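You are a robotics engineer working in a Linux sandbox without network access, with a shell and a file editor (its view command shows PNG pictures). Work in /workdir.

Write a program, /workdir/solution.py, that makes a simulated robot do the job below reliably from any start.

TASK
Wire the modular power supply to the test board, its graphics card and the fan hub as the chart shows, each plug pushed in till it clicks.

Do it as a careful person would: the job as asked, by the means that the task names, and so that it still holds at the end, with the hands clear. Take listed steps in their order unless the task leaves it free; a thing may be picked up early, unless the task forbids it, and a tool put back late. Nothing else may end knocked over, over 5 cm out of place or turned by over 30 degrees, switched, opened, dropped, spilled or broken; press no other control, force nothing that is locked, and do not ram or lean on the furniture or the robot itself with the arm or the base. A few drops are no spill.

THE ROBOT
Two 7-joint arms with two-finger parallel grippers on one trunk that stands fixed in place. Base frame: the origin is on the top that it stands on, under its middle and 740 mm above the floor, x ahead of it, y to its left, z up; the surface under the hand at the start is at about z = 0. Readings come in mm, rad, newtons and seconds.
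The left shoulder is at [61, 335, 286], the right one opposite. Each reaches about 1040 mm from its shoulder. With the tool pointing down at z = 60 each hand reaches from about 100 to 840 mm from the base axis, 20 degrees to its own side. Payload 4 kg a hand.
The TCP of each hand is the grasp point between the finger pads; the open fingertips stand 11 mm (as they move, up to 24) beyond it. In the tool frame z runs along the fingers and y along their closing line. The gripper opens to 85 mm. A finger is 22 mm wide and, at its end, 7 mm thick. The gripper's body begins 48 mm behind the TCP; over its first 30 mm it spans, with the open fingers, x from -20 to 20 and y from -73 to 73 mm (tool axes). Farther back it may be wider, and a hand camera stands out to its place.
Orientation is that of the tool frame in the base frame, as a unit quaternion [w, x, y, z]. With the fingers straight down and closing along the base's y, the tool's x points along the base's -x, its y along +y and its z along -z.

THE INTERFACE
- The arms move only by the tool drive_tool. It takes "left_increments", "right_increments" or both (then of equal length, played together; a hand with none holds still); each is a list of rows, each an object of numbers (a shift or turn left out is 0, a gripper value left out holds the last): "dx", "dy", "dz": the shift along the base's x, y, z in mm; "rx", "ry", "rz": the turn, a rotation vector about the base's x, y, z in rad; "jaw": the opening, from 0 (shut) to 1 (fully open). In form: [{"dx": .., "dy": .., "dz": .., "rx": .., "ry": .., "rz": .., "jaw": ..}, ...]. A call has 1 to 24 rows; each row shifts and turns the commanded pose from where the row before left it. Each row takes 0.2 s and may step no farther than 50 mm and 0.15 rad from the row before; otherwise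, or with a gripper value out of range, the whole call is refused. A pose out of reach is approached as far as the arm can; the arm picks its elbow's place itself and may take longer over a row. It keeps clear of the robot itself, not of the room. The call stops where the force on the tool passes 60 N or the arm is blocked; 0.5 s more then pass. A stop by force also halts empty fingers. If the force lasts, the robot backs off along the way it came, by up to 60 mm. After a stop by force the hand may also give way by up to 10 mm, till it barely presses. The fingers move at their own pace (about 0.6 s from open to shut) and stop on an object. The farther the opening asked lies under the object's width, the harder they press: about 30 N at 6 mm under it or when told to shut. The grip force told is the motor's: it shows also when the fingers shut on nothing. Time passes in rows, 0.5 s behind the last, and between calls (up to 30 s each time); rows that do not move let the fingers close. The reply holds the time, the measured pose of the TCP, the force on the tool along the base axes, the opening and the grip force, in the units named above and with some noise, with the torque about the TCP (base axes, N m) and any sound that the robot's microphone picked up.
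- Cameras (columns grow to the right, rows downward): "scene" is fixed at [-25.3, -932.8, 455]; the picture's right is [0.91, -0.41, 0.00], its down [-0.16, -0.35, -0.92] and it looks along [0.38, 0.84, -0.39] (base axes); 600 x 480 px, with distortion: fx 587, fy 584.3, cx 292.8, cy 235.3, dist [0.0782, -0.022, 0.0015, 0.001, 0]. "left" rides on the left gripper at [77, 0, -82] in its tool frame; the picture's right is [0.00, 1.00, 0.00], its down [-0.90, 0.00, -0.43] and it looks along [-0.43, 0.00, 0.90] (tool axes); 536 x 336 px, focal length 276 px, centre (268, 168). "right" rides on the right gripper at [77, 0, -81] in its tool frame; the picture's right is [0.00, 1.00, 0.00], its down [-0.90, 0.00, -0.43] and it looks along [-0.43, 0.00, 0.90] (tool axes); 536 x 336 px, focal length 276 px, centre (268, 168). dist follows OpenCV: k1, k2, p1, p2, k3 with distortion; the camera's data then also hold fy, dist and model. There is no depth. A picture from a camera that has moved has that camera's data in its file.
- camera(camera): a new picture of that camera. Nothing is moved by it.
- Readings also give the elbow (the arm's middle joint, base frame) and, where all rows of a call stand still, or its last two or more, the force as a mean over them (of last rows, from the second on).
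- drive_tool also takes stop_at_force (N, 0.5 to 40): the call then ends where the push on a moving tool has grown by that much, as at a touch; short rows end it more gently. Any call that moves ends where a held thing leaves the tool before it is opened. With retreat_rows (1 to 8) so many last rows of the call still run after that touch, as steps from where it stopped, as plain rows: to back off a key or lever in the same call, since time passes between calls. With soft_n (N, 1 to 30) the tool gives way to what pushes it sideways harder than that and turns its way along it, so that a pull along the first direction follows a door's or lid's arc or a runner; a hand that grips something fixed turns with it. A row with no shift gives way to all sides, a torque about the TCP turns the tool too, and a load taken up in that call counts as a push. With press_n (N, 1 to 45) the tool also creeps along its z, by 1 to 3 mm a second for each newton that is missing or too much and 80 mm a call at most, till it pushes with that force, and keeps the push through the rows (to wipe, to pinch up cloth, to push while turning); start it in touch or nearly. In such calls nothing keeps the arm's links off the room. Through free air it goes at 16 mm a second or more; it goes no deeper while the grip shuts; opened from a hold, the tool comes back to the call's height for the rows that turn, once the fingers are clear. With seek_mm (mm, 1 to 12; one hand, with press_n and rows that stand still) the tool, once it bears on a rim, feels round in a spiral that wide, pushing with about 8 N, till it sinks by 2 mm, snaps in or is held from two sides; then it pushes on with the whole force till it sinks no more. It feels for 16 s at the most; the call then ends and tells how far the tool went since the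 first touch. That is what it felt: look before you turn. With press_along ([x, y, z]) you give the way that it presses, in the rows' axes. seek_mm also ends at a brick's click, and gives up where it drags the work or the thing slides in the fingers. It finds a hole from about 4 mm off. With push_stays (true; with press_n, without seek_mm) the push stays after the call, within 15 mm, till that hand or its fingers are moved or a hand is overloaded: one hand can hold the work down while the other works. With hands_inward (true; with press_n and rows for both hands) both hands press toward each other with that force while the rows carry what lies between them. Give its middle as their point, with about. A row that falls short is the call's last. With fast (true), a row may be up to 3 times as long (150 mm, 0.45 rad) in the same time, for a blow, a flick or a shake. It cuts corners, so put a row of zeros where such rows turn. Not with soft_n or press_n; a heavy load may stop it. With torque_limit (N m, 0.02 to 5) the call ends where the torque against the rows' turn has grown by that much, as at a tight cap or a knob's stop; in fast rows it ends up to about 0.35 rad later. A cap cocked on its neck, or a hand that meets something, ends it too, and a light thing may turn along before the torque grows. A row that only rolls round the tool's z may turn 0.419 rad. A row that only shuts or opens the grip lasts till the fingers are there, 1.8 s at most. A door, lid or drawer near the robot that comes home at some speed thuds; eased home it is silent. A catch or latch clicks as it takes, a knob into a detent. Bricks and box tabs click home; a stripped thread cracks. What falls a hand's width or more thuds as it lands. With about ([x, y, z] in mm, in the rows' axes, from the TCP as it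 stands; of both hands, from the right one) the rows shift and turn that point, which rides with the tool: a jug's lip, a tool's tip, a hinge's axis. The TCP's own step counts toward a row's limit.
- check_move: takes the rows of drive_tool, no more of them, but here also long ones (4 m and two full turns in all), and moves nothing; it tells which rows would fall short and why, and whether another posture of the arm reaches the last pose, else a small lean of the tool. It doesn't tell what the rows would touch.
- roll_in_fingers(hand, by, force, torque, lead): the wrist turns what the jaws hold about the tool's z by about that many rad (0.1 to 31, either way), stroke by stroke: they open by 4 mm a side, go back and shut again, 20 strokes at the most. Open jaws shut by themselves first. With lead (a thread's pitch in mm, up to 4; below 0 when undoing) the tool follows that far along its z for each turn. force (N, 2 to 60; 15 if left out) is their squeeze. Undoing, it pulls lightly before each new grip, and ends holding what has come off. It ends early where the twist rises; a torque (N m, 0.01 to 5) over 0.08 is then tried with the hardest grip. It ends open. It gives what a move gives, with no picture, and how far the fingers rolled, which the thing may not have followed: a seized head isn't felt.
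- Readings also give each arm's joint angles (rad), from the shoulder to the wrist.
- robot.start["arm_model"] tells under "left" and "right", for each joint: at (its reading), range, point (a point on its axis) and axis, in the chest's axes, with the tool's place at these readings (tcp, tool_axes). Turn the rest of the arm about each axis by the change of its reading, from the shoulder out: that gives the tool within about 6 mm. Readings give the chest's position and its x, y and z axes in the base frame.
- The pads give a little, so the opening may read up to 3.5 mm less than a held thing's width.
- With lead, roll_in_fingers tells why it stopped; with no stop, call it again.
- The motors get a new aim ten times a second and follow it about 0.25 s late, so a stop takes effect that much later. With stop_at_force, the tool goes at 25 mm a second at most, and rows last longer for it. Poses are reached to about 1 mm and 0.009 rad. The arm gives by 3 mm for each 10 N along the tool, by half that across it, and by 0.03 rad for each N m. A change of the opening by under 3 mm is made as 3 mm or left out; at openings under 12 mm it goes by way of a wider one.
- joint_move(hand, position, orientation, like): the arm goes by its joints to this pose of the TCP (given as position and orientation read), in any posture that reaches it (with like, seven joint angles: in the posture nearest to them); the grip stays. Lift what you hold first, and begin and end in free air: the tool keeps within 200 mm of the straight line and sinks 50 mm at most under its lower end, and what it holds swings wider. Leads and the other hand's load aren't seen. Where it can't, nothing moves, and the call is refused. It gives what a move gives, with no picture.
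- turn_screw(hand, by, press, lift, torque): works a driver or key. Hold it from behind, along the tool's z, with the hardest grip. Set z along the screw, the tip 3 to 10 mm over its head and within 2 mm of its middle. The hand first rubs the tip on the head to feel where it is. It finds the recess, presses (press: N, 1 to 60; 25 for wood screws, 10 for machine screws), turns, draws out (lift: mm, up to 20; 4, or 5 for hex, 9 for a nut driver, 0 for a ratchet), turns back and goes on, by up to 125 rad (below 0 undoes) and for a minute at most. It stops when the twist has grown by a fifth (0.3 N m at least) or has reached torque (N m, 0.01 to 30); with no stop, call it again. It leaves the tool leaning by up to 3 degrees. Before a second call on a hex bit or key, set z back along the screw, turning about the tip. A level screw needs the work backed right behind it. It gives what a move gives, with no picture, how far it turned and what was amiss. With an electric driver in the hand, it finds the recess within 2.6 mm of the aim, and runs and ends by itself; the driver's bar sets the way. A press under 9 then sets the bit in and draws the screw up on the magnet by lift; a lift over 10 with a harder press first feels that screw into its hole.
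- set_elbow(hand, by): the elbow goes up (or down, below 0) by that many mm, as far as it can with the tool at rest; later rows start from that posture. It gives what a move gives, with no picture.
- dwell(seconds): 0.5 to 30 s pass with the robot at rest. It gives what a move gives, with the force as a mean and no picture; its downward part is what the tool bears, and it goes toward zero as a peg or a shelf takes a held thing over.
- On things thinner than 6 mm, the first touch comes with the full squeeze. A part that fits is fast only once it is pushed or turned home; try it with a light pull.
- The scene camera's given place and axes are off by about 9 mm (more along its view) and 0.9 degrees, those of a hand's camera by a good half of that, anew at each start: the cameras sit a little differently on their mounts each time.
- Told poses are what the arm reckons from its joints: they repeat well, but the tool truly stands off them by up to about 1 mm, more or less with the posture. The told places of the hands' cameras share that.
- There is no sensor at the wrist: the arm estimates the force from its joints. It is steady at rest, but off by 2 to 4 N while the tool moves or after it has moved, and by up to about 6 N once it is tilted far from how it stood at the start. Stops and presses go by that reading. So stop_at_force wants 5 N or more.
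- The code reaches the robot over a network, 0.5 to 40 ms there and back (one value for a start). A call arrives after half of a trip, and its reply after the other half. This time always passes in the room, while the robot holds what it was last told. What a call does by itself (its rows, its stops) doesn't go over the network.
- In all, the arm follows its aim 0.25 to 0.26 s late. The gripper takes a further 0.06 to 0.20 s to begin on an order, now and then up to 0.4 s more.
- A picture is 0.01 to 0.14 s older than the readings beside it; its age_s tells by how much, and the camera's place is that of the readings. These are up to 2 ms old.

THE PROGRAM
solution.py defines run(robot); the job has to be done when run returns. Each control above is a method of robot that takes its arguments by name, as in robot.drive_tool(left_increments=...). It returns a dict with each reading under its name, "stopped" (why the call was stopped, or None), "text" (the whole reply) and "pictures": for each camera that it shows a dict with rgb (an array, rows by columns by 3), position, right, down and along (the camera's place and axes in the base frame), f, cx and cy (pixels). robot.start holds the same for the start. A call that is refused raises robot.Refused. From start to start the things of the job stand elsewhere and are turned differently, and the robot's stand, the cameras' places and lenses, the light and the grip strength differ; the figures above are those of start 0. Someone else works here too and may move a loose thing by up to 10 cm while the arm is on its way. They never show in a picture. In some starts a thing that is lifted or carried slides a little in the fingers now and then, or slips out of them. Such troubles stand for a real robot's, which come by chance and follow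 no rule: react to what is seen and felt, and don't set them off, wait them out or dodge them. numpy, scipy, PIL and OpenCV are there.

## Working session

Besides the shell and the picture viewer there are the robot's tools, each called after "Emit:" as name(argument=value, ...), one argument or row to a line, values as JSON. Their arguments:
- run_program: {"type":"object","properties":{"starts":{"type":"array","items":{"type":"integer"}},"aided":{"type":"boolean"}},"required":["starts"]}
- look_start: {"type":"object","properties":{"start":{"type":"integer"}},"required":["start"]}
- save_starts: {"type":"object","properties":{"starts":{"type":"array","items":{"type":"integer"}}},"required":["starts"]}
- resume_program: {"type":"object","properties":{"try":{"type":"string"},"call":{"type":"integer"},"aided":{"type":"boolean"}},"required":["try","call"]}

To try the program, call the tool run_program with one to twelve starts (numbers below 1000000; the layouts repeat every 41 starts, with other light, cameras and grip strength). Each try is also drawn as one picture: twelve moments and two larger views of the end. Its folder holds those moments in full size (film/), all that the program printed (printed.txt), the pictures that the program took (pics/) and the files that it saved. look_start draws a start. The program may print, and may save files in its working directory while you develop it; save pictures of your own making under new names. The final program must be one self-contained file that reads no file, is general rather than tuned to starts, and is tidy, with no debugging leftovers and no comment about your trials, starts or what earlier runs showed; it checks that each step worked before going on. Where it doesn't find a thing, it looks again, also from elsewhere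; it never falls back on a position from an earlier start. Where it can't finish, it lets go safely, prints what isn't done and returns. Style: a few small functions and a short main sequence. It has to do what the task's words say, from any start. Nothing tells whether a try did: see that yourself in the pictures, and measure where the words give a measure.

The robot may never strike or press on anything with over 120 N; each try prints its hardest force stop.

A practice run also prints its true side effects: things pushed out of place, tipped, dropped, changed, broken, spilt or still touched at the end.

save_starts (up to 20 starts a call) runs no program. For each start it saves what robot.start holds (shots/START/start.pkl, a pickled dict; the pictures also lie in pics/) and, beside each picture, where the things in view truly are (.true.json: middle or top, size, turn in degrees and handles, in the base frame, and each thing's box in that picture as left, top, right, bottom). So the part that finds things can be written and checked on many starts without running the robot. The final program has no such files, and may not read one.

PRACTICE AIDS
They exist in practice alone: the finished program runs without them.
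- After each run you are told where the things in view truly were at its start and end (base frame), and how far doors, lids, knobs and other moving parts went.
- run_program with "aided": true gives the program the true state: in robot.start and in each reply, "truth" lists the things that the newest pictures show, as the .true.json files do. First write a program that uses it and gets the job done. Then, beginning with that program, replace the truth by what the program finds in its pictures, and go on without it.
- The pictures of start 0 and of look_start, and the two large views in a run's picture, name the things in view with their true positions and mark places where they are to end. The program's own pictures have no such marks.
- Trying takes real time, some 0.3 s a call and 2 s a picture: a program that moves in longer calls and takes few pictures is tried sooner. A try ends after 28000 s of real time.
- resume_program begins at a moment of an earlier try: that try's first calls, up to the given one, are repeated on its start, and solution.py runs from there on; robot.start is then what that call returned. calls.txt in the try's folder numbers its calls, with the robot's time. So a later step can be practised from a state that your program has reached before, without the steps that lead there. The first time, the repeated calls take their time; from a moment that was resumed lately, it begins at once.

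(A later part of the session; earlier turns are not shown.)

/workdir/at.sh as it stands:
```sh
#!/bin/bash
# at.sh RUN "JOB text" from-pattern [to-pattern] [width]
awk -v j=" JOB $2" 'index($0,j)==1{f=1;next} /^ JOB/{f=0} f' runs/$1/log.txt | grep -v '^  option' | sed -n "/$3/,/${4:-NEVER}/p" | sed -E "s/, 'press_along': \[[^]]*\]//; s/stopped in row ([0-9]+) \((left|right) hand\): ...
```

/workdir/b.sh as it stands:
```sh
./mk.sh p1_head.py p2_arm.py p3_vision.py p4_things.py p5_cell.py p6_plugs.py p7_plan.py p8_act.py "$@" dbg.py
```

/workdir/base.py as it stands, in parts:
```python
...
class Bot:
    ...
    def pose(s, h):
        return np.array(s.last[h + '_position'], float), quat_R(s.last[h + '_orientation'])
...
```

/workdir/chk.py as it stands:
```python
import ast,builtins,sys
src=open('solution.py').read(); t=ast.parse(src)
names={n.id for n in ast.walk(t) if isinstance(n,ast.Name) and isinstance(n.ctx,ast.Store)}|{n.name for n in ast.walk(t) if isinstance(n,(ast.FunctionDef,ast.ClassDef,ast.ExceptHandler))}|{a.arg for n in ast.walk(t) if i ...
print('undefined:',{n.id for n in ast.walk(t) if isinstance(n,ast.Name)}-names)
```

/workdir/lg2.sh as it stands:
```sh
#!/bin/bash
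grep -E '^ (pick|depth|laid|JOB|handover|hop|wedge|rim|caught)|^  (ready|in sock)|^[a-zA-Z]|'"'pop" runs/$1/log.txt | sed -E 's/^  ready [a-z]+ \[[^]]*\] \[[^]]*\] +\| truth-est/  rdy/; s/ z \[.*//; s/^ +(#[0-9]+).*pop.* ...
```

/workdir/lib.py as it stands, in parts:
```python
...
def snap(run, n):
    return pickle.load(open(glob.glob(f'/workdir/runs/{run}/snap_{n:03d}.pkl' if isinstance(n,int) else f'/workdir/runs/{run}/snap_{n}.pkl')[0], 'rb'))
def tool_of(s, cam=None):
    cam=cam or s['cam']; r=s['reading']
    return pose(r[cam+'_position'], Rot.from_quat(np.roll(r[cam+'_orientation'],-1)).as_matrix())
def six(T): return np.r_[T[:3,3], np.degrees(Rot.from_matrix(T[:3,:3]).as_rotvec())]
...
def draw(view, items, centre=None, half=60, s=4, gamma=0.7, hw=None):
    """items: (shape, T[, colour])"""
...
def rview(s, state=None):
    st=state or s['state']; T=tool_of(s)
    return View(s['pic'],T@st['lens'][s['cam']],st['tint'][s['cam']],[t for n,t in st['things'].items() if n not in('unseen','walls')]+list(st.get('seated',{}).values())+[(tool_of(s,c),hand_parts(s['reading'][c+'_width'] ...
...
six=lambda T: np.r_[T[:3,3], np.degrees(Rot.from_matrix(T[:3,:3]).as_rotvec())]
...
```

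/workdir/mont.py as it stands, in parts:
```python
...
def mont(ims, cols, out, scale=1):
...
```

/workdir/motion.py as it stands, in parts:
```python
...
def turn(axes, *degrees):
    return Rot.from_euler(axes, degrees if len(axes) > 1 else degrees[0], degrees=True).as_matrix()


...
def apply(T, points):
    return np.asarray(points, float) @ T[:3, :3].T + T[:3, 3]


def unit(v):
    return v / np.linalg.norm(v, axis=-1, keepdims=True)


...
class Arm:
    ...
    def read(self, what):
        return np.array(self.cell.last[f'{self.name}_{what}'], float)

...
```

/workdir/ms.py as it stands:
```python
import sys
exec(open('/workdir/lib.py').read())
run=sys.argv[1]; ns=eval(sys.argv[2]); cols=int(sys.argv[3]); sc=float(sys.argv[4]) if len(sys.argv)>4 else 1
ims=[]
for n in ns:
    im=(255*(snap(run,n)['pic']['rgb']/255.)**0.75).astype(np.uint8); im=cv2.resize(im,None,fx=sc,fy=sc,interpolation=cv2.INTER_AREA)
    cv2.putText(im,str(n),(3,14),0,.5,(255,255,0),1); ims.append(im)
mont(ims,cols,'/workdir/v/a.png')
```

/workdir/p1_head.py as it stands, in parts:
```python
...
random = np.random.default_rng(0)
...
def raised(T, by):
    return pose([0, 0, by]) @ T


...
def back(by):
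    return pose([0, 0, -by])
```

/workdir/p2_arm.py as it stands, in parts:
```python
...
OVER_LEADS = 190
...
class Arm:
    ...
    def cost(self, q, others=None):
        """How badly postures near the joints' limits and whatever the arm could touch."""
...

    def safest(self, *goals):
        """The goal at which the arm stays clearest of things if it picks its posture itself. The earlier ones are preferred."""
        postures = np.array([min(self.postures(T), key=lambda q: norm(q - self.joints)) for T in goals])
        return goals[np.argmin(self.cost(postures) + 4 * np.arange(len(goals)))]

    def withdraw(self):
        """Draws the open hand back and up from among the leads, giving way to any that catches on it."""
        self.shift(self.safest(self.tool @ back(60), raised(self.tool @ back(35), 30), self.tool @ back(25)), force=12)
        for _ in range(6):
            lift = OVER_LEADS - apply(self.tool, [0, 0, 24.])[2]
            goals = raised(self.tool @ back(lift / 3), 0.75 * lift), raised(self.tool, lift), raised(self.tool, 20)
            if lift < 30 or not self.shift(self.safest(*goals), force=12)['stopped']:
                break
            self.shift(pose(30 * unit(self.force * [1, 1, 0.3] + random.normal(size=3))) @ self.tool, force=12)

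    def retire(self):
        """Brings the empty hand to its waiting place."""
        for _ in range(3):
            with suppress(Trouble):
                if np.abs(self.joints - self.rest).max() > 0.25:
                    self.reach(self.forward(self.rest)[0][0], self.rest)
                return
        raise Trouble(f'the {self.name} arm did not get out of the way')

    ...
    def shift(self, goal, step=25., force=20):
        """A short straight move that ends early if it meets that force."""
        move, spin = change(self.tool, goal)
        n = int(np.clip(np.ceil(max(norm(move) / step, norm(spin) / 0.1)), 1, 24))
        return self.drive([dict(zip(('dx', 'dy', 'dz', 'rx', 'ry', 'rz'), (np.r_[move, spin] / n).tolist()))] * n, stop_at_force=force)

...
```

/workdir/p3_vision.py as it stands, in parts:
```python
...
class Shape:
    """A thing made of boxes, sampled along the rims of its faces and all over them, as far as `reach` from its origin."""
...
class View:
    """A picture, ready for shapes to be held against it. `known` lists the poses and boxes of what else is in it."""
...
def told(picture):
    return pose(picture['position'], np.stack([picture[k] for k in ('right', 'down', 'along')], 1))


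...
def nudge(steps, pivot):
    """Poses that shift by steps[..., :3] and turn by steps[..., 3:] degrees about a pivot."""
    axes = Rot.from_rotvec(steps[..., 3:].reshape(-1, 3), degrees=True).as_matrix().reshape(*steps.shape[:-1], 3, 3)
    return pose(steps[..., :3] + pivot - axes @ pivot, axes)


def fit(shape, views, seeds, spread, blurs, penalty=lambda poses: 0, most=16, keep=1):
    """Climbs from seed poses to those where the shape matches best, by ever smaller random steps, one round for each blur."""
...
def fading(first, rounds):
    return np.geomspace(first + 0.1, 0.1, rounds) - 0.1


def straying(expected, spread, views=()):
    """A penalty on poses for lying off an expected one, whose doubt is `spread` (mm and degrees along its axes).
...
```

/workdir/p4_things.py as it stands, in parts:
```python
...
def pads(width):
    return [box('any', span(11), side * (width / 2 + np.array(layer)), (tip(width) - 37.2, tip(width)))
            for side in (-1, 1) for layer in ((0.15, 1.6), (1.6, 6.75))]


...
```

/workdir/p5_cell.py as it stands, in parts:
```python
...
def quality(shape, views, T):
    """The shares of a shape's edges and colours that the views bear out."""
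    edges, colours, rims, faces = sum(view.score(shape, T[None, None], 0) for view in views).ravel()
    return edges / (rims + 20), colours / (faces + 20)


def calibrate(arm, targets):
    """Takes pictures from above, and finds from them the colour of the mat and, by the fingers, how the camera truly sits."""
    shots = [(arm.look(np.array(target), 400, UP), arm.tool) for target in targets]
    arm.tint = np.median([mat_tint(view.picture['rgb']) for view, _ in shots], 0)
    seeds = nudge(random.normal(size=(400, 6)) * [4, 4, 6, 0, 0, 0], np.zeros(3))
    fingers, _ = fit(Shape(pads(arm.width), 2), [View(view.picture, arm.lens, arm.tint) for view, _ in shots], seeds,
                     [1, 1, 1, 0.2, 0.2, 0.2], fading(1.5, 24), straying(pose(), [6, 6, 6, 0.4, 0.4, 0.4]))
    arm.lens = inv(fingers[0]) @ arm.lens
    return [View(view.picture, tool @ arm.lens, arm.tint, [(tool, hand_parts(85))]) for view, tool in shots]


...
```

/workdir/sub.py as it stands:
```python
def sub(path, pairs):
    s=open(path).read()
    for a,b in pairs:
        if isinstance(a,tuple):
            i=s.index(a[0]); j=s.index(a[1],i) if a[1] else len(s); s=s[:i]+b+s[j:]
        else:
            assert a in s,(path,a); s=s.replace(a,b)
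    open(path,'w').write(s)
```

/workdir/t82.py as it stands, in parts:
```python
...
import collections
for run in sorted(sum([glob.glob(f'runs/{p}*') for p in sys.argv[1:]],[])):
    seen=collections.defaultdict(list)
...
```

```bash
cd /workdir && cat > t83.py <<'E'
exec(open('/workdir/lib.py').read())
ims=[]
for run in sys.argv[1:]:
  st=snap(run,8)['state']
  for n in (0,1,2,3,4,5):
    s=snap(run,n); cam=s['cam']; told_lens=inv(tool_of(s))@told(s['pic'])
    v=View(s['pic'],st['lens'][cam],st['tint'][cam]); sh=Shape(pads(s['reading'][cam+'_width']),2)
    if n%3==0: print(run,cam,six(told_lens@inv(st['lens'][cam])).round(2),st['tint'][cam],np.round(quality(sh,[v],pose()),2))
    ims.append(draw(v,[(sh,pose())],np.array([0,0,0.]),95,1.5,0.5,200))
mont(ims,3,'/workdir/v/a.png')
E
python3 t83.py 040_start151; grep -E "^ fixture|^  plug" runs/040_start151/log.txt | cut -c1-170 | head -24
```

```text
040_start151 left [ 1.16 12.6  -6.17 -0.05 -0.13  0.08] [-0.33  0.12] [0.22 0.  ]
040_start151 right [ 0.81 -0.39  4.54  0.35  0.16 -0.28] [-0.34  0.11] [0.5 0. ]
 fixture power supply [ 511.3 -142.6    0.     0.     0.     0. ] [ 0.1  7.2  0.   0.   0.  -0.3] [0.47 0.71]
  plug black [ 412.4 -336.6    5.8] [ 0 -3  0] -1.3 0.3 0.85 | truth-est [-0.5 -0.3 -0.1] yaw 0.0 tilt 90 z [0.0, 14.0]
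  plug black [ 412.1 -251.     5.3] [ 0 -1  0] -0.9 0.27 0.85 | truth-est [-0.3 -0.   0.1] yaw 0.0 tilt 90 z [0.0, 14.0]
 fixture power supply [ 511.3 -142.5    0.     0.     0.     0.1] [-0.   0.   0.   0.   0.   0.1] [0.49 0.26]
  plug black [ 360.6 -158.     5.3] [50  1  1] -0.0 0.33 0.83 | truth-est [ 0.5  0.5 -0.2] yaw 50.0 tilt 90 z [0.0, 14.0]
  plug black [ 360.7 -157.4   10.8] [  49    6 -167] -1.1 0.17 0.78 | truth-est [0.4 1.1 2.7] yaw 50.0 tilt 90 z [0.0, 14.0]
  plug black [ 430.4 -258.3   23.9] [39 -8 46] 1.9 0.24 0.59 | truth-est [ -5.9 -28.6   6.1] yaw 22.0 tilt 90 z [0.0, 14.0]
 fixture test board [361.3  71.8   0.    0.    0.    0.1] [ 2.1  6.8  0.   0.   0.  -0.1] [0.42 0.56]
  plug black [ 392.7 -233.4    5.2] [-13   1   0] -0.8 0.33 0.87 | truth-est [-0.3  0.4 -0.2] yaw -13.0 tilt 89 z [0.0, 14.0]
 fixture test board [361.1  71.9   0.    0.    0.    0.1] [-0.1  0.1  0.   0.   0.  -0.1] [0.42 0.54]
  plug black [ 392.9 -233.4    5.2] [-13   0   0] -0.9 0.34 0.86 | truth-est [-0.5  0.4 -0.1] yaw -13.0 tilt 89 z [0.0, 14.0]
 fixture power supply [ 511.3 -142.8    0.     0.     0.     0. ] [-0.  -0.2  0.   0.   0.  -0. ] [0.44 0.26]
  plug blue [ 447.2 -476.3    5. ] [-16   0   0] 0.4 0.39 0.85 | truth-est [ 0.3 -0.1  0.2] yaw -16.0 tilt 90 z [0.0, 14.0]
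  plug blue [ 461.9 -424.3    5.5] [-16  -2   0] -0.3 0.39 0.83 | truth-est [ 0.6 -0.  -0. ] yaw -16.0 tilt 90 z [0.0, 14.0]
 fixture fan hub [ 271.  -143.3    0.     0.     0.    -0. ] [ 0.8  7.6  0.   0.   0.  -0.3] [0.44 0.43]
  plug blue [ 393.4 -352.5    5.2] [-44  -1   0] -0.5 0.36 0.84 | truth-est [-0.3  0.3  0.1] yaw -44.0 tilt 90 z [0.0, 14.0]
 fixture fan hub [ 270.8 -143.     0.     0.     0.     0. ] [-0.2  0.3  0.   0.   0.   0.1] [0.41 0.45]
  plug blue [ 358.6 -412.6    5.8] [-53  24   0] 0.4 0.35 0.85 | truth-est [-1.   0.2  0.6] yaw -53.0 tilt 65 z [-2.0, 26.0]
 fixture test board [372.6  69.5   0.    0.    0.    0.1] [11.5 -2.5  0.   0.   0.   0. ] [0.19 0.49]
  plug white [451.3 302.1  13.3] [ 1 -1  0] 0.0 0.21 0.48 | truth-est [11.2 -8.2 -8.1] yaw -1.0 tilt 90 z [0.0, 14.0]
  plug white [454.3 249.1   9.9] [ -1   7 139] 1.2 0.16 0.45 | truth-est [9.  3.5 5.1] yaw -1.0 tilt 90 z [0.0, 14.0]
  plug white [451.  303.1  14.8] [  1  -2 -35] 0.0 0.17 0.42 | truth-est [ 11.4  -3.  -13.4] yaw -1.0 tilt 90 z [0.0, 14.0]
  plug white [452.  301.4  10. ] [ 2 -7  2] 0.0 0.21 0.6 | truth-est [10.2 -7.5 -4.8] yaw -1.0 tilt 90 z [0.0, 14.0]
  plug white [451.  250.3  11.7] [1 1 0] 0.0 0.23 0.53 | truth-est [11.8 -8.4 -6.4] yaw -1.0 tilt 90 z [0.0, 14.0]
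```

View /workdir/v/a.png

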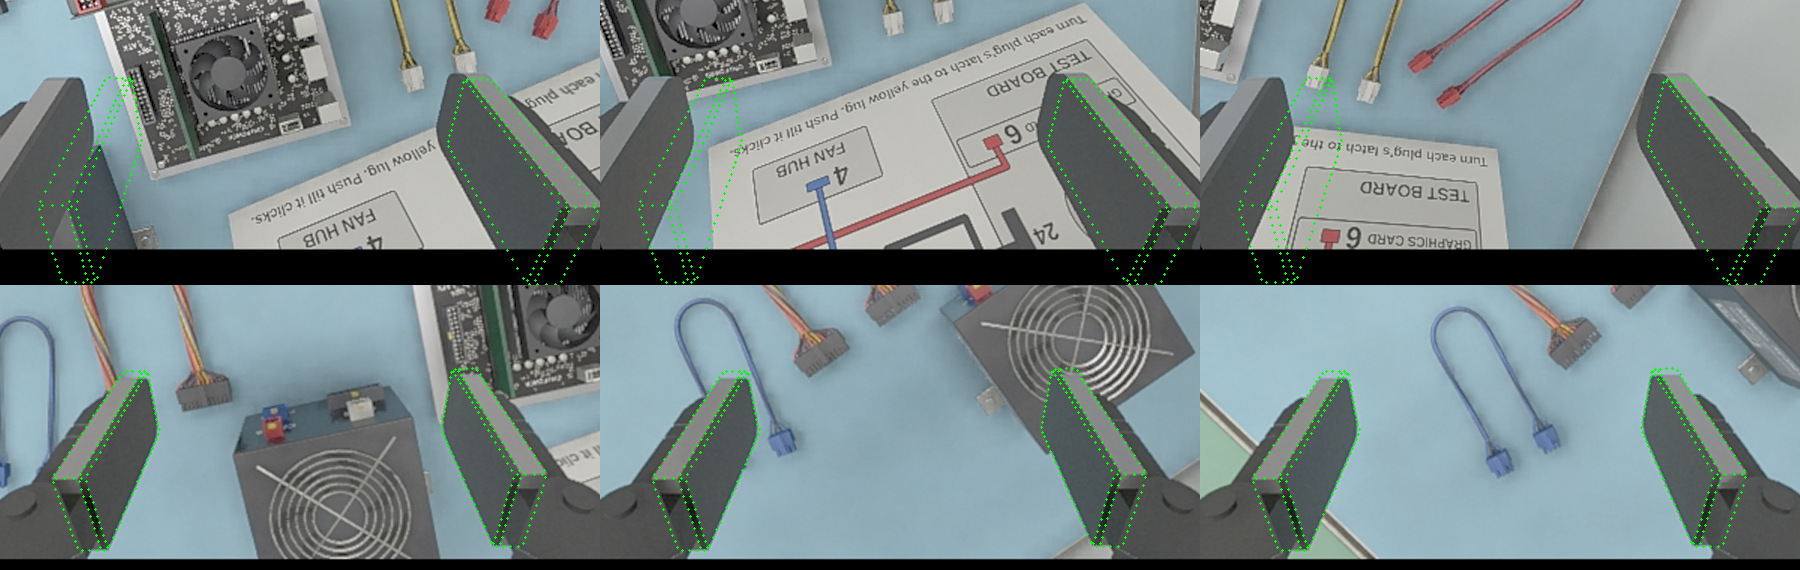

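```bash
cd /workdir && cat > t84.py <<'E'
exec(open('/workdir/lib.py').read())
for run in sorted(sum([glob.glob(f'runs/{p}*') for p in sys.argv[1:]],[])):
  run=run[5:]; st=snap(run,8)['state']; out=[]
  for k,cam in enumerate(('left','right')):
    ss=[snap(run,n) for n in range(3*k,3*k+3)]; s=ss[0]; told_lens=inv(tool_of(s))@told(s['pic'])
    sh=Shape(pads(s['reading'][cam+'_width']),2)
    q=quality(sh,[View(s['pic'],st['lens'][cam],st['tint'][cam]) for s in ss],pose())[0]
    out.append(f"{six(told_lens@inv(st['lens'][cam]))[:3].round().astype(int)} {q:.2f}")
  print(run.replace('_start',' '),*out,end=' | ')
E
python3 t84.py 025 032 040; cat > t85.py <<'E'
exec(open('/workdir/lib.py').read())
run,cam=sys.argv[1:3]; k=cam=='right'; st=snap(run,8)['state']
ss=[snap(run,n) for n in range(3*k,3*k+3)]; s=ss[0]; L=inv(tool_of(s))@told(s['pic']); print(six(L),s['pic']['f'])
sh=Shape(pads(s['reading'][cam+'_width']),2); vs=[View(s['pic'],L,st['tint'][cam]) for s in ss]
for n,sp,blur,most in ((400,[4,4,6],1.5,16),(400,[4,4,6],1.5,16),(1500,[5,5,8],1.5,24),(1500,[5,5,8],1.5,24),(1500,[5,5,8],2.5,24),(1500,[5,5,8],1,24)):
    t=time.time(); seeds=nudge(random.normal(size=(n,6))*[*sp,0,0,0],np.zeros(3))
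    P,W=fit(sh,vs,seeds,[1,1,1,.2,.2,.2],fading(blur,24),straying(pose(),[6,6,6,.4,.4,.4]),most=most)
    print(n,blur,six(P[0]).round(1),W.round(),round(quality(sh,vs,P[0])[0],2),round(time.time()-t,1))
E
echo; python3 t85.py 040_start151 left
```

```text
025 41 [ 5 -1 -9] 0.55 [-5  2 -4] 0.54 | 025 44 [ 4 -1  0] 0.53 [ 0  0 -3] 0.53 | 025 50 [  3   4 -11] 0.55 [  3   1 -10] 0.53 | 025 51 [ 1  4 -2] 0.54 [ 9 -2 -9] 0.55 | 025 53 [-2  2  0] 0.50 [ 0 -1  0] 0.54 | 025 55 [ 1  0 -4] 0.52 [ 0 -4 -3] 0.52 | 025 58 [-2  1  0] 0.52 [-6  0 19] 0.48 | 025 61 [-8 11  0] 0.51 [-2  5  3] 0.51 | 025 62 [0 2 2] 0.48 [-7 -1  3] 0.53 | 025 66 [ 0 -3 -3] 0.53 [1 0 6] 0.50 | 025 78 [-4  1 -9] 0.52 [-5  5  2] 0.52 | 025 79 [-1  1 -3] 0.53 [-1 -1  6] 0.47 | 032 100 [-7 -1  1] 0.51 [-1 -1  6] 0.49 | 032 83 [ 3  2 -3] 0.54 [  2   0 -10] 0.53 | 032 84 [2 0 1] 0.54 [ 6 -1 -2] 0.54 | 032 86 [ 1 -6 -1] 0.52 [-1 -4  5] 0.51 | 032 87 [ 7  5 -5] 0.53 [ 2 -2 -9] 0.56 | 032 88 [-4  4  7] 0.49 [-9  3  3] 0.52 | 032 89 [-2 -3  1] 0.54 [ 0  6 -1] 0.55 | 032 90 [ 2  2 -1] 0.54 [ 5  2 -5] 0.54 | 032 93 [ 4 -1  0] 0.51 [ 2 -4 -5] 0.54 | 032 95 [ 4 -4  0] 0.50 [-1  1  5] 0.50 | 032 97 [0 0 2] 0.51 [ 0  3 -1] 0.54 | 032 98 [  5   1 -15] 0.43 [ 4 -4 -1] 0.51 | 040 128 [ 3 -1 -3] 0.53 [ 4 -3 -6] 0.57 | 040 132 [-1  0  5] 0.50 [ 4  0 -4] 0.55 | 040 135 [ 0 -4 -3] 0.54 [-3  4 -3] 0.50 | 040 144 [-3 -1 -5] 0.52 [-1  1  5] 0.50 | 040 146 [ 3 -2  2] 0.50 [-1 -3 -1] 0.53 | 040 148 [-2  2  8] 0.48 [ 1 -3  2] 0.53 | 040 151 [ 1 13 -6] 0.22 [1 0 5] 0.51 | 040 159 [ 1 -8  3] 0.50 [-1  5  1] 0.50 | 040 160 [-1  1  4] 0.50 [ 6  0 -5] 0.56 | 040 162 [ 5 -2 -3] 0.51 [-7  0  9] 0.49 | 
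[ 76.61   1.03 -82.17 -20.   -19.98  88.24] 276.3
400 1.5 [ 10.2   4.7 -13.4   0.1  -0.2   0.1] [439.] 0.44 1.1
400 1.5 [ 10.3   4.7 -13.4   0.2  -0.    0.1] [448.] 0.44 1.1
1500 1.5 [ 10.3   4.4 -14.    0.5   0.1  -0.3] [580.] 0.52 1.7
1500 1.5 [ 10.2   4.3 -14.    0.4  -0.3  -0.4] [575.] 0.52 1.7
1500 2.5 [ 10.3   4.3 -14.    0.7   0.3  -0.4] [625.] 0.55 1.7
1500 1 [ 10.3   4.4 -13.9   0.5   0.1  -0.2] [553.] 0.51 1.5
```

```bash
cd /workdir && cat > t86.py <<'E'
exec(open('/workdir/lib.py').read())
res=[]
for run in sorted(sum([glob.glob(f'runs/{p}*') for p in sys.argv[1:]],[])):
  run=run[5:]; st=snap(run,8)['state']
  for k,cam in enumerate(('left','right')):
    ss=[snap(run,n) for n in range(3*k,3*k+3)]; s=ss[0]; L=inv(tool_of(s))@told(s['pic'])
    sh=Shape(pads(s['reading'][cam+'_width']),2); vs=[View(s['pic'],L,st['tint'][cam]) for s in ss]
    old=L@inv(st['lens'][cam]); Ps=[]
    for rep in range(2):
        seeds=nudge(random.normal(size=(2000,6))*[6,6,9,0,0,0],np.zeros(3))
        P,W=fit(sh,vs,seeds,[1,1,1,.2,.2,.2],fading(2.5,30),straying(pose(),[6,6,6,.4,.4,.4]),most=32); Ps.append(P[0])
    q=[quality(sh,vs,T)[0] for T in [old]+Ps]; d=six(inv(old)@Ps[0]); e=six(inv(Ps[1])@Ps[0]); res.append([*q,*d,*e,*six(Ps[0])[3:]])
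    if min(q)<0.47 or abs(d[3:]).max()>0.5: print(run,cam,np.round(q,2),d.round(1),e.round(1),flush=True)
res=np.array(res); print(res.mean(0).round(2)); print(res.std(0).round(2))
E
python3 t86.py 032 040
```

```text
032_start98 left [0.43 0.51 0.51] [-0.  -0.  -5.5 -0.3 -0.  -0.1] [ 0.   0.1  0.1 -0.   0.2  0.3]
040_start151 left [0.22 0.56 0.54] [ 9.  -8.3 -7.9  0.7  0.1 -0.5] [-0.  -0.1  0.  -0.2  0.  -0.3]
[ 0.51  0.52  0.52  0.21 -0.19 -0.3  -0.01  0.03 -0.01  0.    0.    0.    0.01  0.    0.02 -0.03  0.13  0.06]
[0.05 0.02 0.02 1.35 1.23 1.42 0.14 0.16 0.12 0.04 0.03 0.02 0.1  0.16 0.13 0.25 0.2  0.25]
```

```bash
cd /workdir && python3 - <<'E'
from sub import sub
s=open('p5_cell.py').read()
if '(400, 6)) * [4, 4, 6' in s:
  sub('p5_cell.py',[
("random.normal(size=(400, 6)) * [4, 4, 6, 0, 0, 0]","random.normal(size=(3000, 6)) * [6, 6, 9, 0, 0, 0]"),
("fading(1.5, 24), straying(pose(), [6, 6, 6, 0.4, 0.4, 0.4]))","fading(2.5, 40), straying(pose(), [6, 6, 6, 0.4, 0.4, 0.4]), most=40)"),
])
sub('p2_arm.py',[
(("    def safest(","    def retire("),'''    def safest(self, *goals):
        """The goal at which the arm stays clearest of things if it picks its posture itself. The earlier ones are preferred."""
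        postures = np.array([min(self.postures(T), key=lambda q: norm(q - self.joints)) for T in goals])
        return goals[np.argmin(self.cost(postures) + np.linspace(0, 10, len(goals)))]

    def withdraw(self):
        """Draws the open hand back and up from among the leads, never sideways, giving way to any lead that catches on it."""
        self.shift(self.safest(self.tool @ back(60), raised(self.tool @ back(35), 30), self.tool @ back(25)), force=12)
        for _ in range(6):
            lift = OVER_LEADS - apply(self.tool, [0, 0, 24.])[2]
            if lift < 30:
                break
            goals = [T @ pose(axes=turn('y', lean)) for lean in (0, -15, 15, -30, 30, -45, 45) for T in (raised(self.tool @ back(lift / 3), 0.75 * lift), raised(self.tool, lift))]
            if self.shift(self.safest(*goals), force=12)['stopped']:
                self.shift(pose(30 * unit(self.force * [1, 1, 0.3] + random.normal(size=3))) @ self.tool, force=12)

'''),])
E
./b.sh; python3 chk.py; ./at.sh 040_start162 "white power supply 1" "sockets" "NEVER" 190 | sed 's/{head pan[^}]*}//' | grep -v "^#.* \(dr\|jm\)" | head -60
```

```text
undefined: set()
sockets [ 0.1 0.5 -0. ]
refit white [ 396. -106.8 63.4] [0 0 1] [-0.2 0.8 -0.3 1. -0.6 -0. ] -82 -81 [ 0.14 -0.58] | truth-est [ 0.8 -0.2 -0.1] yaw 2.0 tilt 88 z [57.0,73.0]
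ready white [ 396. -106.8 63.4] [0 0 1] | truth-est [ 0.8 -0.2 -0.1] yaw 2.0 tilt 88 z [57.0,73.0]
doubt 1.2
#682 snap 94 right
#688 snap 95 left
sockets [-0.2 0.3 -0.5] [-0.7 0.1 -0.5]
refit white [ 397.9 -105.8 62. ] [6 0 9] [ 1.5 1.5 -2.1 9.3 0.5 6.3] -31 -29 [ 0.2 -0.14] | truth-est [-1. 1.4 1. ] yaw 2.0 tilt 88 z [57.0,73.0]
ready white [ 397.9 -105.8 62. ] [6 0 9] | truth-est [-1. 1.4 1. ] yaw 2.0 tilt 88 z [57.0,73.0]
rim 0.6
hop 0 0 1.5 [0.4 0.7]
hop 0 1.8 1.7 [0.8 1.4]
hop 0 -1.8 0.3 [-0.3 -2.7]
hop 0 3.6 1.9 [-0.3 2. ]
hop 0 -3.6 0.5 [ 0.1 -4.5]
hop 2 0 0.7 [ 1.9 -0.3]
hop -2 0 1.2 [-1.6 -0.2]
hop 2 1.8 2.2 [0.9 1.4]
hop -2 1.8 1.9 [-1.7 2.7]
hop 2 -1.8 1.3 [ 2.3 -1.8]
hop -2 -1.8 1.3 [-1.7 -2. ]
hop 0 5.4 3.2 [0.8 3.2]
depth 5.1 False
caught 0.8
wedge [12.8 22.5] 0
white plug,power supply: the plug did not click
```

```bash
cd /workdir && cat ov.py | head -30; grep -n "snap 9[0-9]\|snap 10[0-9]\|snap 8[5-9]\| JOB white power" runs/040_start162/log.txt | tr '\n' ' '; python3 ms.py 040_start162 "[91,93,95,96,97,102]" 3 1;  ./at.sh 040_start162 "white power supply 1" "^ hop 0 3.6" "did not click" 150 | sed 's/{head pan[^}]*}//' | awk 'NR<4 || NR>44'
```

```text
# ov.py RUN "[snaps]" cols [half] [scale]: crops round the latest refit/plug estimate with overlay
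import sys
exec(open('/workdir/lib.py').read())
run=sys.argv[1]; ns=eval(sys.argv[2]); cols=int(sys.argv[3]); half=int(sys.argv[4]) if len(sys.argv)>4 else 60; s=float(sys.argv[5]) if len(sys.argv)>5 else 3
N=pickle.load(open(f'runs/{run}/notes.pkl','rb')); ims=[]
for n in ns:
    k=next(k for k in N if k[0]>=n and k[1] in('refit','plug')); sn=snap(run,n); v=rview(sn)
    im=draw(v,[(PLUGS[k[2]],k[3])] if len(sys.argv)<=6 else [],apply(k[3],[-3.,0,0]),half,s); cv2.putText(im,str(n),(3,14),0,.5,(255,255,0),1); ims.append(im)
mont(ims,cols,'/workdir/v/a.png')
708: JOB white power supply 0 774: JOB white power supply 1 799:    #627 snap 85 left 804:    #631 snap 86 left 809:    #636 snap 87 left 825:    #643 snap 88 left 842:    #658 snap 89 left 843:    #659 snap 90 right 846:    #661 snap 91 left 847:    #662 snap 92 right 868:    #681 snap 93 right 873:    #682 snap 94 right 879:    #688 snap 95 left 1011: JOB white power supply 2 1015:    #803 snap 96 right 1020:    #808 snap 97 right 1032:    #818 snap 98 left 1037:    #823 snap 99 left 1040:    #826 snap 100 left 1043:    #829 snap 101 left 1052:    #838 snap 102 right 1055:    #841 snap 103 right 1062:    #848 snap 104 left 1065:    #851 snap 105 left 1070:    #856 snap 106 right 1073:    #859 snap 107 right 1080: JOB white power supply 3 1084:    #867 snap 108 right 1091:    #874 snap 109 right 1149: JOB white power supply 4 1206: JOB white power supply 5 hop 0 3.6 1.9 [-0.3 2. ]
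#714 dr r 1371.7 [396.9,-101.7,85.0] F [-19.9,1.4,5.3] w 18.9 35.6 {press_n: 20,soft_n: 3} 
#715 dr r 1372.6 [396.6,-101.7,84.7] F [-0.5,4.3,2.3] w 18.9 35.9 {saf: 20} 
hop -2 -1.8 1.3 [-1.7 -2. ]
#751 dr r 1414.4 [395.9,-104.0,80.4] F [-20.8,1.1,5.0] w 18.9 35.7 {press_n: 20,soft_n: 3} 
#752 dr r 1415.3 [396.0,-103.2,81.6] F [-1.0,1.2,1.5] w 18.9 36.1 {saf: 20} 
#753 dr r 1416.3 [386.0,-103.6,82.3] F [2.0,1.2,1.4] w 18.9 35.8 {saf: 20} 
#754 dr r 1417.3 [392.8,-101.9,87.0] F [1.8,3.1,0.5] w 18.9 36.1 {saf: 20} 
#755 dr r 1418.0 [390.6,-101.7,86.8] F [1.9,3.7,-0.8] w 18.9 35.1 {saf: 20} 
#756 dr r 1419.9 [397.6,-100.9,85.6] F [-11.4,2.5,1.2] w 18.9 35.7 {press_n: 12} 
hop 0 5.4 3.2 [0.8 3.2]
#757 dr r 1421.8 [398.5,-100.4,86.6] F [-20.1,2.1,5.6] w 18.9 35.9 {press_n: 20,soft_n: 3} 
#758 dr r 1423.7 [400.4,-100.3,88.2] F [-26.5,1.9,7.0] w 18.9 35.8 {press_n: 26,soft_n: 3} 
#759 dr r 1425.6 [401.2,-100.4,88.4] F [-26.4,2.5,10.5] w 18.9 36.1 {press_n: 31} 
depth 5.1 False
#760 dr r 1426.3 [401.2,-100.5,88.7] F [-13.7,2.8,0.5] w 18.9 35.3 
#761 dr r 1427.0 [401.0,-100.6,88.7] F [-3.1,4.8,-2.8] w 18.9 36.1 
#762 dr r 1427.7 [400.8,-100.5,88.6] F [-2.7,1.0,1.5] w 18.9 35.9 
#763 dr r 1428.4 [400.8,-100.5,88.6] F [-1.0,0.6,-0.7] w 18.9 36.2 
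#764 dr r 1429.5 [400.9,-100.0,88.6] F [-2.2,-5.2,-0.8] w 18.9 36.1 
#765 dr r 1430.6 [400.7,-100.8,89.2] F [-2.4,6.5,-3.2] w 18.9 35.3 
#766 dr r 1431.7 [400.7,-100.4,89.2] F [-0.7,0.8,-0.2] w 18.9 36.1 
caught 0.8
#767 dr r 1433.6 [401.1,-100.3,89.6] F [-15.4,1.7,0.6] w 18.9 35.7 {press_n: 15} 
#768 dr r 1434.3 [400.6,-100.4,89.5] F [-2.3,-1.0,0.8] w 18.9 36.3 
#769 dr r 1435.0 [400.4,-100.5,89.3] F [1.4,1.9,-1.0] w 18.9 36.1 
#770 dr r 1435.9 [400.5,-100.9,91.0] F [2.7,3.7,1.2] w 34.6 0.3 
#771 dr r 1437.1 [385.8,-107.5,81.4] F [2.1,1.5,1.1] w 34.6 0.0 {saf: 20} 
#772 dr r 1438.2 [385.8,-107.4,81.5] F [2.1,1.9,1.5] w 9.4 0.1 
#773 dr r 1438.9 [388.8,-106.9,82.3] F [1.3,1.2,-0.1] w 9.4 0.0 {saf: 20} 
#774 dr r 1441.1 [401.4,-107.1,81.2] F [1.2,3.0,1.1] w 9.4 0.1 {saf: 6} 
#775 dr r 1443.0 [411.5,-106.9,80.9] F [-19.0,3.3,3.1] w 9.4 0.7 {press_n: 20,soft_n: 3} 
#776 dr r 1444.9 [412.8,-107.1,81.9] F [-25.9,-0.1,3.4] w 9.4 0.9 {press_n: 27,soft_n: 3} 
#777 dr r 1446.8 [413.4,-106.7,82.2] F [-29.4,0.3,2.7] w 9.4 0.9 {press_n: 33,soft_n: 3} 
#778 dr r 1449.2 [414.2,-107.5,83.3] F [-0.9,1.4,3.2] w 9.4 0.0 {press_n: 39,soft_n: 3} STOP7 the arm was blocked (hand on the other arm); the command
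#779 dr r 1451.1 [416.3,-107.0,84.0] F [-28.1,-2.4,9.0] w 9.4 0.7 {press_n: 45,soft_n: 3} 
wedge [12.8 22.5] 0
#780 dr r 1451.8 [415.8,-107.5,83.7] F [-25.9,5.3,-0.8] w 8.8 0.1 
#781 dr r 1452.5 [415.3,-108.3,83.6] F [-17.6,3.2,-5.2] w 9.1 0.1 
#782 dr r 1453.2 [414.7,-109.3,84.4] F [-4.5,3.8,-3.6] w 9.1 0.2 
#783 dr r 1454.0 [414.6,-109.2,84.4] F [-2.8,1.0,0.7] w 9.4 0.2 
#784 dr r 1454.7 [414.5,-109.2,84.4] F [-0.7,0.6,0.5] w 9.4 0.4 
#785 dr r 1455.8 [414.3,-109.7,83.3] F [-0.4,-0.8,0.0] w 34.3 0.1 
white plug,power supply: the plug did not click
```

View /workdir/v/a.png

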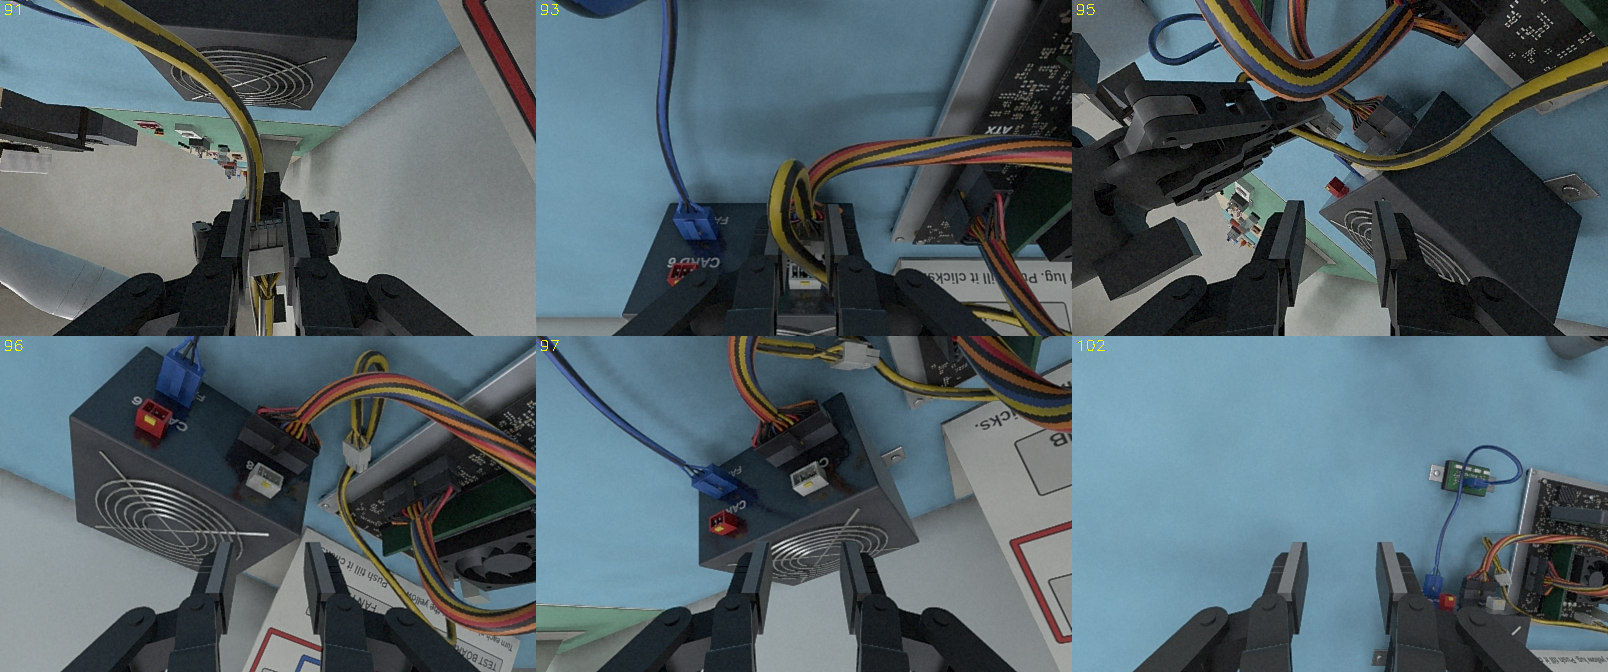

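```bash
cd /workdir && awk '/^ JOB blue fan hub 0/{f=1} /^ JOB blue power supply 4/{f=0} f' runs/040_start144/log.txt | grep -v "^    #.* \(dr\|jm\) \|  option\|fixture" | sed -E 's/^ +#[0-9]+ snap ([0-9]+) (.).*/s\1\2/' | awk '/^s[0-9]/{printf "%s ",$0;next}{print substr($0,1,135)}' | sed 's/  */ /g' | head -70
```

```text
 JOB blue fan hub 0
s73r s74r s75r s76r spot blue [ 219.5 -250.4 13.5] [0 0 0] | truth-est [ 7.3 -2.6 -5.3] yaw 225.0 tilt 90 z [-3.0, 22.0]
s77r s78r plug blue [ 223.5 -254.6 12.8] [ -85 -7 -138] -0.5 0.09 0.55 | truth-est [ 6.3 5.7 -3.5] yaw 225.0 tilt 90 z [-3.0, 22.0]
 plug blue [ 217.5 -256.3 11. ] [-121 23 -154] -0.9 0.1 0.49 | truth-est [ 6.4 2.1 -0.4] yaw 225.0 tilt 90 z [-3.0, 22.0]
 spot blue [ 224.1 -253.2 33.3] [0 0 0] | truth-est [ 2.7 0.2 -25.1] yaw 225.0 tilt 90 z [-3.0, 22.0]
s79r s80r plug blue [ 224.5 -247.3 9.3] [ 45 1 155] -0.4 0.12 0.59 | truth-est [ 0.2 -0.3 -2.5] yaw 225.0 tilt 90 z [-3.0, 22.0]
 plug blue [ 214.7 -260.9 23.6] [-129 27 -110] 0.0 0.13 0.52 | truth-est [ 7.6 15.8 1.2] yaw 225.0 tilt 90 z [-3.0, 22.0]
s81r s82r spot blue [ 158.5 -277.6 13.8] [0 0 0] | truth-est [68.3 24.6 -5.6] yaw 225.0 tilt 90 z [-3.0, 22.0]
s83r s84r s85r s86r plug blue [ 224.9 -247.1 9.2] [ 45 1 164] 2.9 0.11 0.54 | truth-est [-0.3 -0.5 -2.5] yaw 225.0 tilt 90 z [-3.0, 22.0]
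 plug blue [ 218.4 -256.4 26. ] [ 39 -19 20] 0.0 0.11 0.25 | truth-est [ 5.3 -2.5 -17.5] yaw 225.0 tilt 90 z [-3.0, 22.0]
 spot blue [ 272.1 -235.9 41.9] [0 0 0] | truth-est [ 5.7 2.9 -11.7] yaw 1.0 tilt 89 z [25.0, 39.0]
s87r s88r s89r s90r plug blue [ 223.9 -245.2 8.9] [ 45 -1 -178] -0.7 0.11 0.52 | truth-est [-0.9 1.3 -3.1] yaw 225.0 tilt 90 z [-3.0, 22.0]
 plug blue [ 229.5 -248. 28.7] [-70 -24 71] 0.0 0.11 0.34 | truth-est [ 1.7 -20.5 4.3] yaw 225.0 tilt 90 z [-3.0, 22.0]
s91r s92r s93l s94l s95r s96r spot blue [ 229.5 -254.1 83.3] [0 0 0] | truth-est [ 48.3 21.1 -53.1] yaw 1.0 tilt 89 z [25.0, 39.0]
s97r s98r s99r s100r plug blue [ 222. -257.3 25.4] [-89 -21 -92] 0.0 0.09 0.59 | truth-est [-0.9 12.9 -5.2] yaw 225.0 tilt 90 z [-3.0, 22.0]
 plug blue [ 266.8 -232.9 35.1] [ 1 -12 129] 0.0 0.17 -0.03 | truth-est [10.3 -2.7 0.5] yaw 1.0 tilt 89 z [25.0, 39.0]
blue plug, fan hub: no loose blue plug was found
 JOB blue fan hub 1
s101r s102r s103r s104r spot blue [ 218.9 -252.1 14. ] [0 0 0] | truth-est [ 7.9 -0.9 -5.8] yaw 225.0 tilt 90 z [-3.0, 22.0]
s105r s106r plug blue [ 224.2 -245.9 9.2] [ 45 1 166] -0.8 0.12 0.58 | truth-est [-0.6 0.7 -2.3] yaw 225.0 tilt 90 z [-3.0, 22.0]
 plug blue [ 224.3 -247.1 9.5] [ 61 -3 177] -0.1 0.07 0.47 | truth-est [ 0.6 -2.5 -2.9] yaw 225.0 tilt 90 z [-3.0, 22.0]
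 spot blue [ 223.6 -256.4 32.4] [0 0 0] | truth-est [ 3.2 3.4 -24.2] yaw 225.0 tilt 90 z [-3.0, 22.0]
s107r s108r plug blue [ 224. -246.2 9.4] [ 46 6 178] -0.2 0.12 0.59 | truth-est [-0.3 0.4 -1.4] yaw 225.0 tilt 90 z [-3.0, 22.0]
 plug blue [ 222.3 -247.2 23.6] [80 15 96] 0.0 0.15 0.39 | truth-est [ 5.9 -15. -3.5] yaw 225.0 tilt 90 z [-3.0, 22.0]
s109r s110r spot blue [ 157.2 -278.2 14.2] [0 0 0] | truth-est [69.6 25.2 -6.1] yaw 225.0 tilt 90 z [-3.0, 22.0]
s111r s112r s113r s114r plug blue [ 224.7 -246.3 11.1] [ 44 -2 143] -0.9 0.14 0.66 | truth-est [-0.7 -0.3 -1. ] yaw 225.0 tilt 90 z [-3.0, 22.0]
 plug blue [ 220.5 -256.7 19.4] [ 35 -11 20] 0.0 0.11 0.42 | truth-est [ 7.1 0.9 -12. ] yaw 225.0 tilt 90 z [-3.0, 22.0]
 spot blue [ 165. -275. 28.5] [0 0 0] | truth-est [ 61.8 22. -20.3] yaw 225.0 tilt 90 z [-3.0, 22.0]
s115r s116r s117r s118r plug blue [ 224.9 -246.3 11.1] [ 43 -2 143] 0.0 0.13 0.65 | truth-est [-0.8 -0.4 -1. ] yaw 225.0 tilt 90 z [-3.0, 22.0]
 plug blue [ 209.4 -228.6 51.8] [ 136 -33 -109] 0.0 0.07 0.13 | truth-est [-33.5 17.2 16.4] yaw 225.0 tilt 90 z [-3.0, 22.0]
s119r s120r spot blue [ 273. -236. 39.] [0 0 0] | truth-est [ 4.8 3. -8.8] yaw 1.0 tilt 89 z [25.0, 39.0]
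s121r s122r s123r s124r plug blue [ 216.7 -257. 11.6] [41 3 8] 0.0 0.12 0.38 | truth-est [12.5 2. -3.5] yaw 225.0 tilt 90 z [-3.0, 22.0]
 plug blue [ 220.8 -231.4 31.5] [ 172 -5 -107] 0.0 0.13 0.15 | truth-est [ 6.7 14.2 25.2] yaw 225.0 tilt 90 z [-3.0, 22.0]
s125l s126l s127r s128r blue plug, fan hub: no loose blue plug was found
 JOB blue fan hub 2
s129r s130r s131r s132r spot blue [ 218.7 -250.5 13.7] [0 0 0] | truth-est [ 8.1 -2.5 -5.5] yaw 225.0 tilt 90 z [-3.0, 22.0]
s133r s134r plug blue [ 224.1 -242.7 6.3] [76 4 -7] -0.4 0.12 0.44 | truth-est [-2.9 3. 1.4] yaw 225.0 tilt 90 z [-3.0, 22.0]
 plug blue [ 222. -248.5 22.6] [ 89 13 101] 0.0 0.16 0.4 | truth-est [ 7.1 -13.8 -3.1] yaw 225.0 tilt 90 z [-3.0, 22.0]
 pick handover left flat -160 21 [ 222. -248.5 22.6 68.7 81. 52.8] 67
s135l refit blue [ 222. -248.3 22.6] [ 88 14 101] [ 0.2 0. -0.1 -0.1 -1.5 -0.7] 1 0 [0.02 0.45] | truth-est [ 5.7 -15.8 -0.5] yaw 2
blue plug, fan hub: something is in the way of the fingers
 JOB blue fan hub 3
s136r s137r s138r s139r spot blue [ 225.9 -250.5 14.6] [0 0 0] | truth-est [ 8.9 -4.5 -7.4] yaw 246.0 tilt 90 z [-3.0, 20.0]
s140r s141r plug blue [ 232.5 -252.3 12.5] [ -74 1 -163] 0.0 0.17 0.57 | truth-est [ 9.7 7.7 -0.5] yaw 246.0 tilt 90 z [-3.0, 20.0]
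 pick handover right nose -120 22 [ 232.5 -252.3 12.5 -131.2 100. -13.4] 75
s142r refit blue [ 232.3 -252.1 12.6] [ -73 1 -162] [-0.2 0.1 -0.1 0.4 0.2 -2. ] 10 12 [0.02 0.38] | truth-est [ 9.7 7.6 -0.5] yaw
blue plug, fan hub: the jaws missed the plug
 JOB blue fan hub 4
s143r s144r s145r s146r spot blue [ 233.5 -237.7 13. ] [0 0 0] | truth-est [ 7.3 -4.3 -6.8] yaw 213.0 tilt 89 z [-3.0, 18.0]
s147r s148r plug blue [ 238.6 -235.5 9.1] [ 31 0 164] -1.0 0.14 0.68 | truth-est [-0.2 1.7 -0.1] yaw 213.0 tilt 89 z [-3.0, 18.0]
 pick table right body -170 -8 [ 238.6 -235.5 9.1 158. 44.4 5.7] 123
s149r refit blue [ 238.9 -236. 9.3] [ 32 0 163] [ 0. 0.6 0. -0.4 0.3 -0.4] 38 39 [0.16 0.29] | truth-est [-0.3 1. -0.1] yaw 21
blue plug, fan hub: the plug must be taken anew
 JOB blue fan hub 5
s150r s151r s152r s153r spot blue [ 201.5 -249.5 16.5] [0 0 0] | truth-est [11.3 -6.5 0.7] yaw 237.0 tilt 5 z [0.0, 38.0]
s154r s155r plug blue [ 208.5 -257.5 13.5] [-71 34 99] 0.3 0.12 0.56 | truth-est [3.3 3.5 1.4] yaw 237.0 tilt 5 z [0.0, 38.0]
 plug blue [ 206.1 -246.4 33. ] [-102 42 58] 0.0 0.19 0.36 | truth-est [25.4 -3.4 -3.8] yaw 237.0 tilt 5 z [0.0, 38.0]
 pick handover right flat 170 11 [ 206.1 -246.4 33. 77.3 -23.3 -108.9] 69
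s156r refit blue [ 205.8 -246.8 32.4] [-102 41 58] [ 0.7 -0.3 0.1 0.2 -0.3 0.3] -50 -53 [ 0.12 -0.31] | truth-est [24.7 -3.2 -4. ]
 handover 31 [ 247.2 -283.7 139.8 48.3 -50.8 -123.1]
s157r s158l refit blue [ 244.7 -285.9 138.4] [-123 21 57] [ 3.4 -0.4 -0.4 2.1 5.4 -0.1] -207 -160 [ 0.14 -0.74] | truth-est [ 12.9 -13.7 
blue plug, fan hub: the plug has turned in the fingers
 laid [ 287.2 -386. 15.3 47.7 -14.8 -66.4]
s159r s160r in socket? -0.93 [ 0. 0.4 -0.8 0.2 1.9 0.3]
the blue plug came out of the power supply
```

```bash
cd /workdir && cat > t87.py <<'E'
exec(open('/workdir/lib.py').read())
# crops round a point: t87.py RUN "[snaps]" x,y,z half_mm cols
run,ns,p,half,cols=sys.argv[1],eval(sys.argv[2]),np.array(eval(sys.argv[3]),float),float(sys.argv[4]),int(sys.argv[5]); ims=[]
for n in ns:
    v=rview(snap(run,n)); z=apply(inv(v.camera),p)[2]; h=half*276/z
    im=draw(v,[],p,h,170/h,0.65); cv2.putText(im,str(n),(3,14),0,.5,(255,255,0),1); ims.append(im)
mont(ims,cols,'/workdir/v/a.png')
E
python3 t87.py 040_start144 "[73,75,77,78,79,80,105,106]" 225,-250,10 75 4; ./lg2.sh 040_start144 | sed -n 5,9p; grep "^ pick\|^ handover\|  take" runs/040_start144/log.txt | sed -n 6,13p
```

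```text
 |table r body -10 112 |XX blu-p plug must be taken anew |laid 359 -350
 |handover r nose -30 71 |XX blu-p jaws missed the plug
 |handover r nose -50 93 |XX blu-p plug must be taken anew |laid 225 -305
 |handover r nose -170 84 |handover 48 |rdy [-0.1 0.7 -0.5] y-2 t90 |rim -0.5~4.1 |d8.6 T |ok blu-p
 |XX blu-f no loose blue plug was found
 pick table right body -10 -4 [ 302.1 -388.4    5.5    0.4   -2.1   14.5] 112
 pick handover right nose -30 23 [ 325.4 -439.3   14.4   -4.3  -12.7  -35.5] 71
 pick handover right nose -50 19 [ 327.8 -442.2    5.2    0.    -0.8  -39. ] 93
 pick handover right nose -170 17 [ 360.6 -316.2   10.5 -178.6   -2.2  -12.8] 84
 handover 48 [ 311.7 -249.3  219.2  -69.9   33.6   30.6]
  take -10 [-1.  -0.   0.2] -6 [7.7]
 pick handover left flat -160 21 [ 222.  -248.5   22.6   68.7   81.    52.8] 67
 pick handover right nose -120 22 [ 232.5 -252.3   12.5 -131.2  100.   -13.4] 75
```

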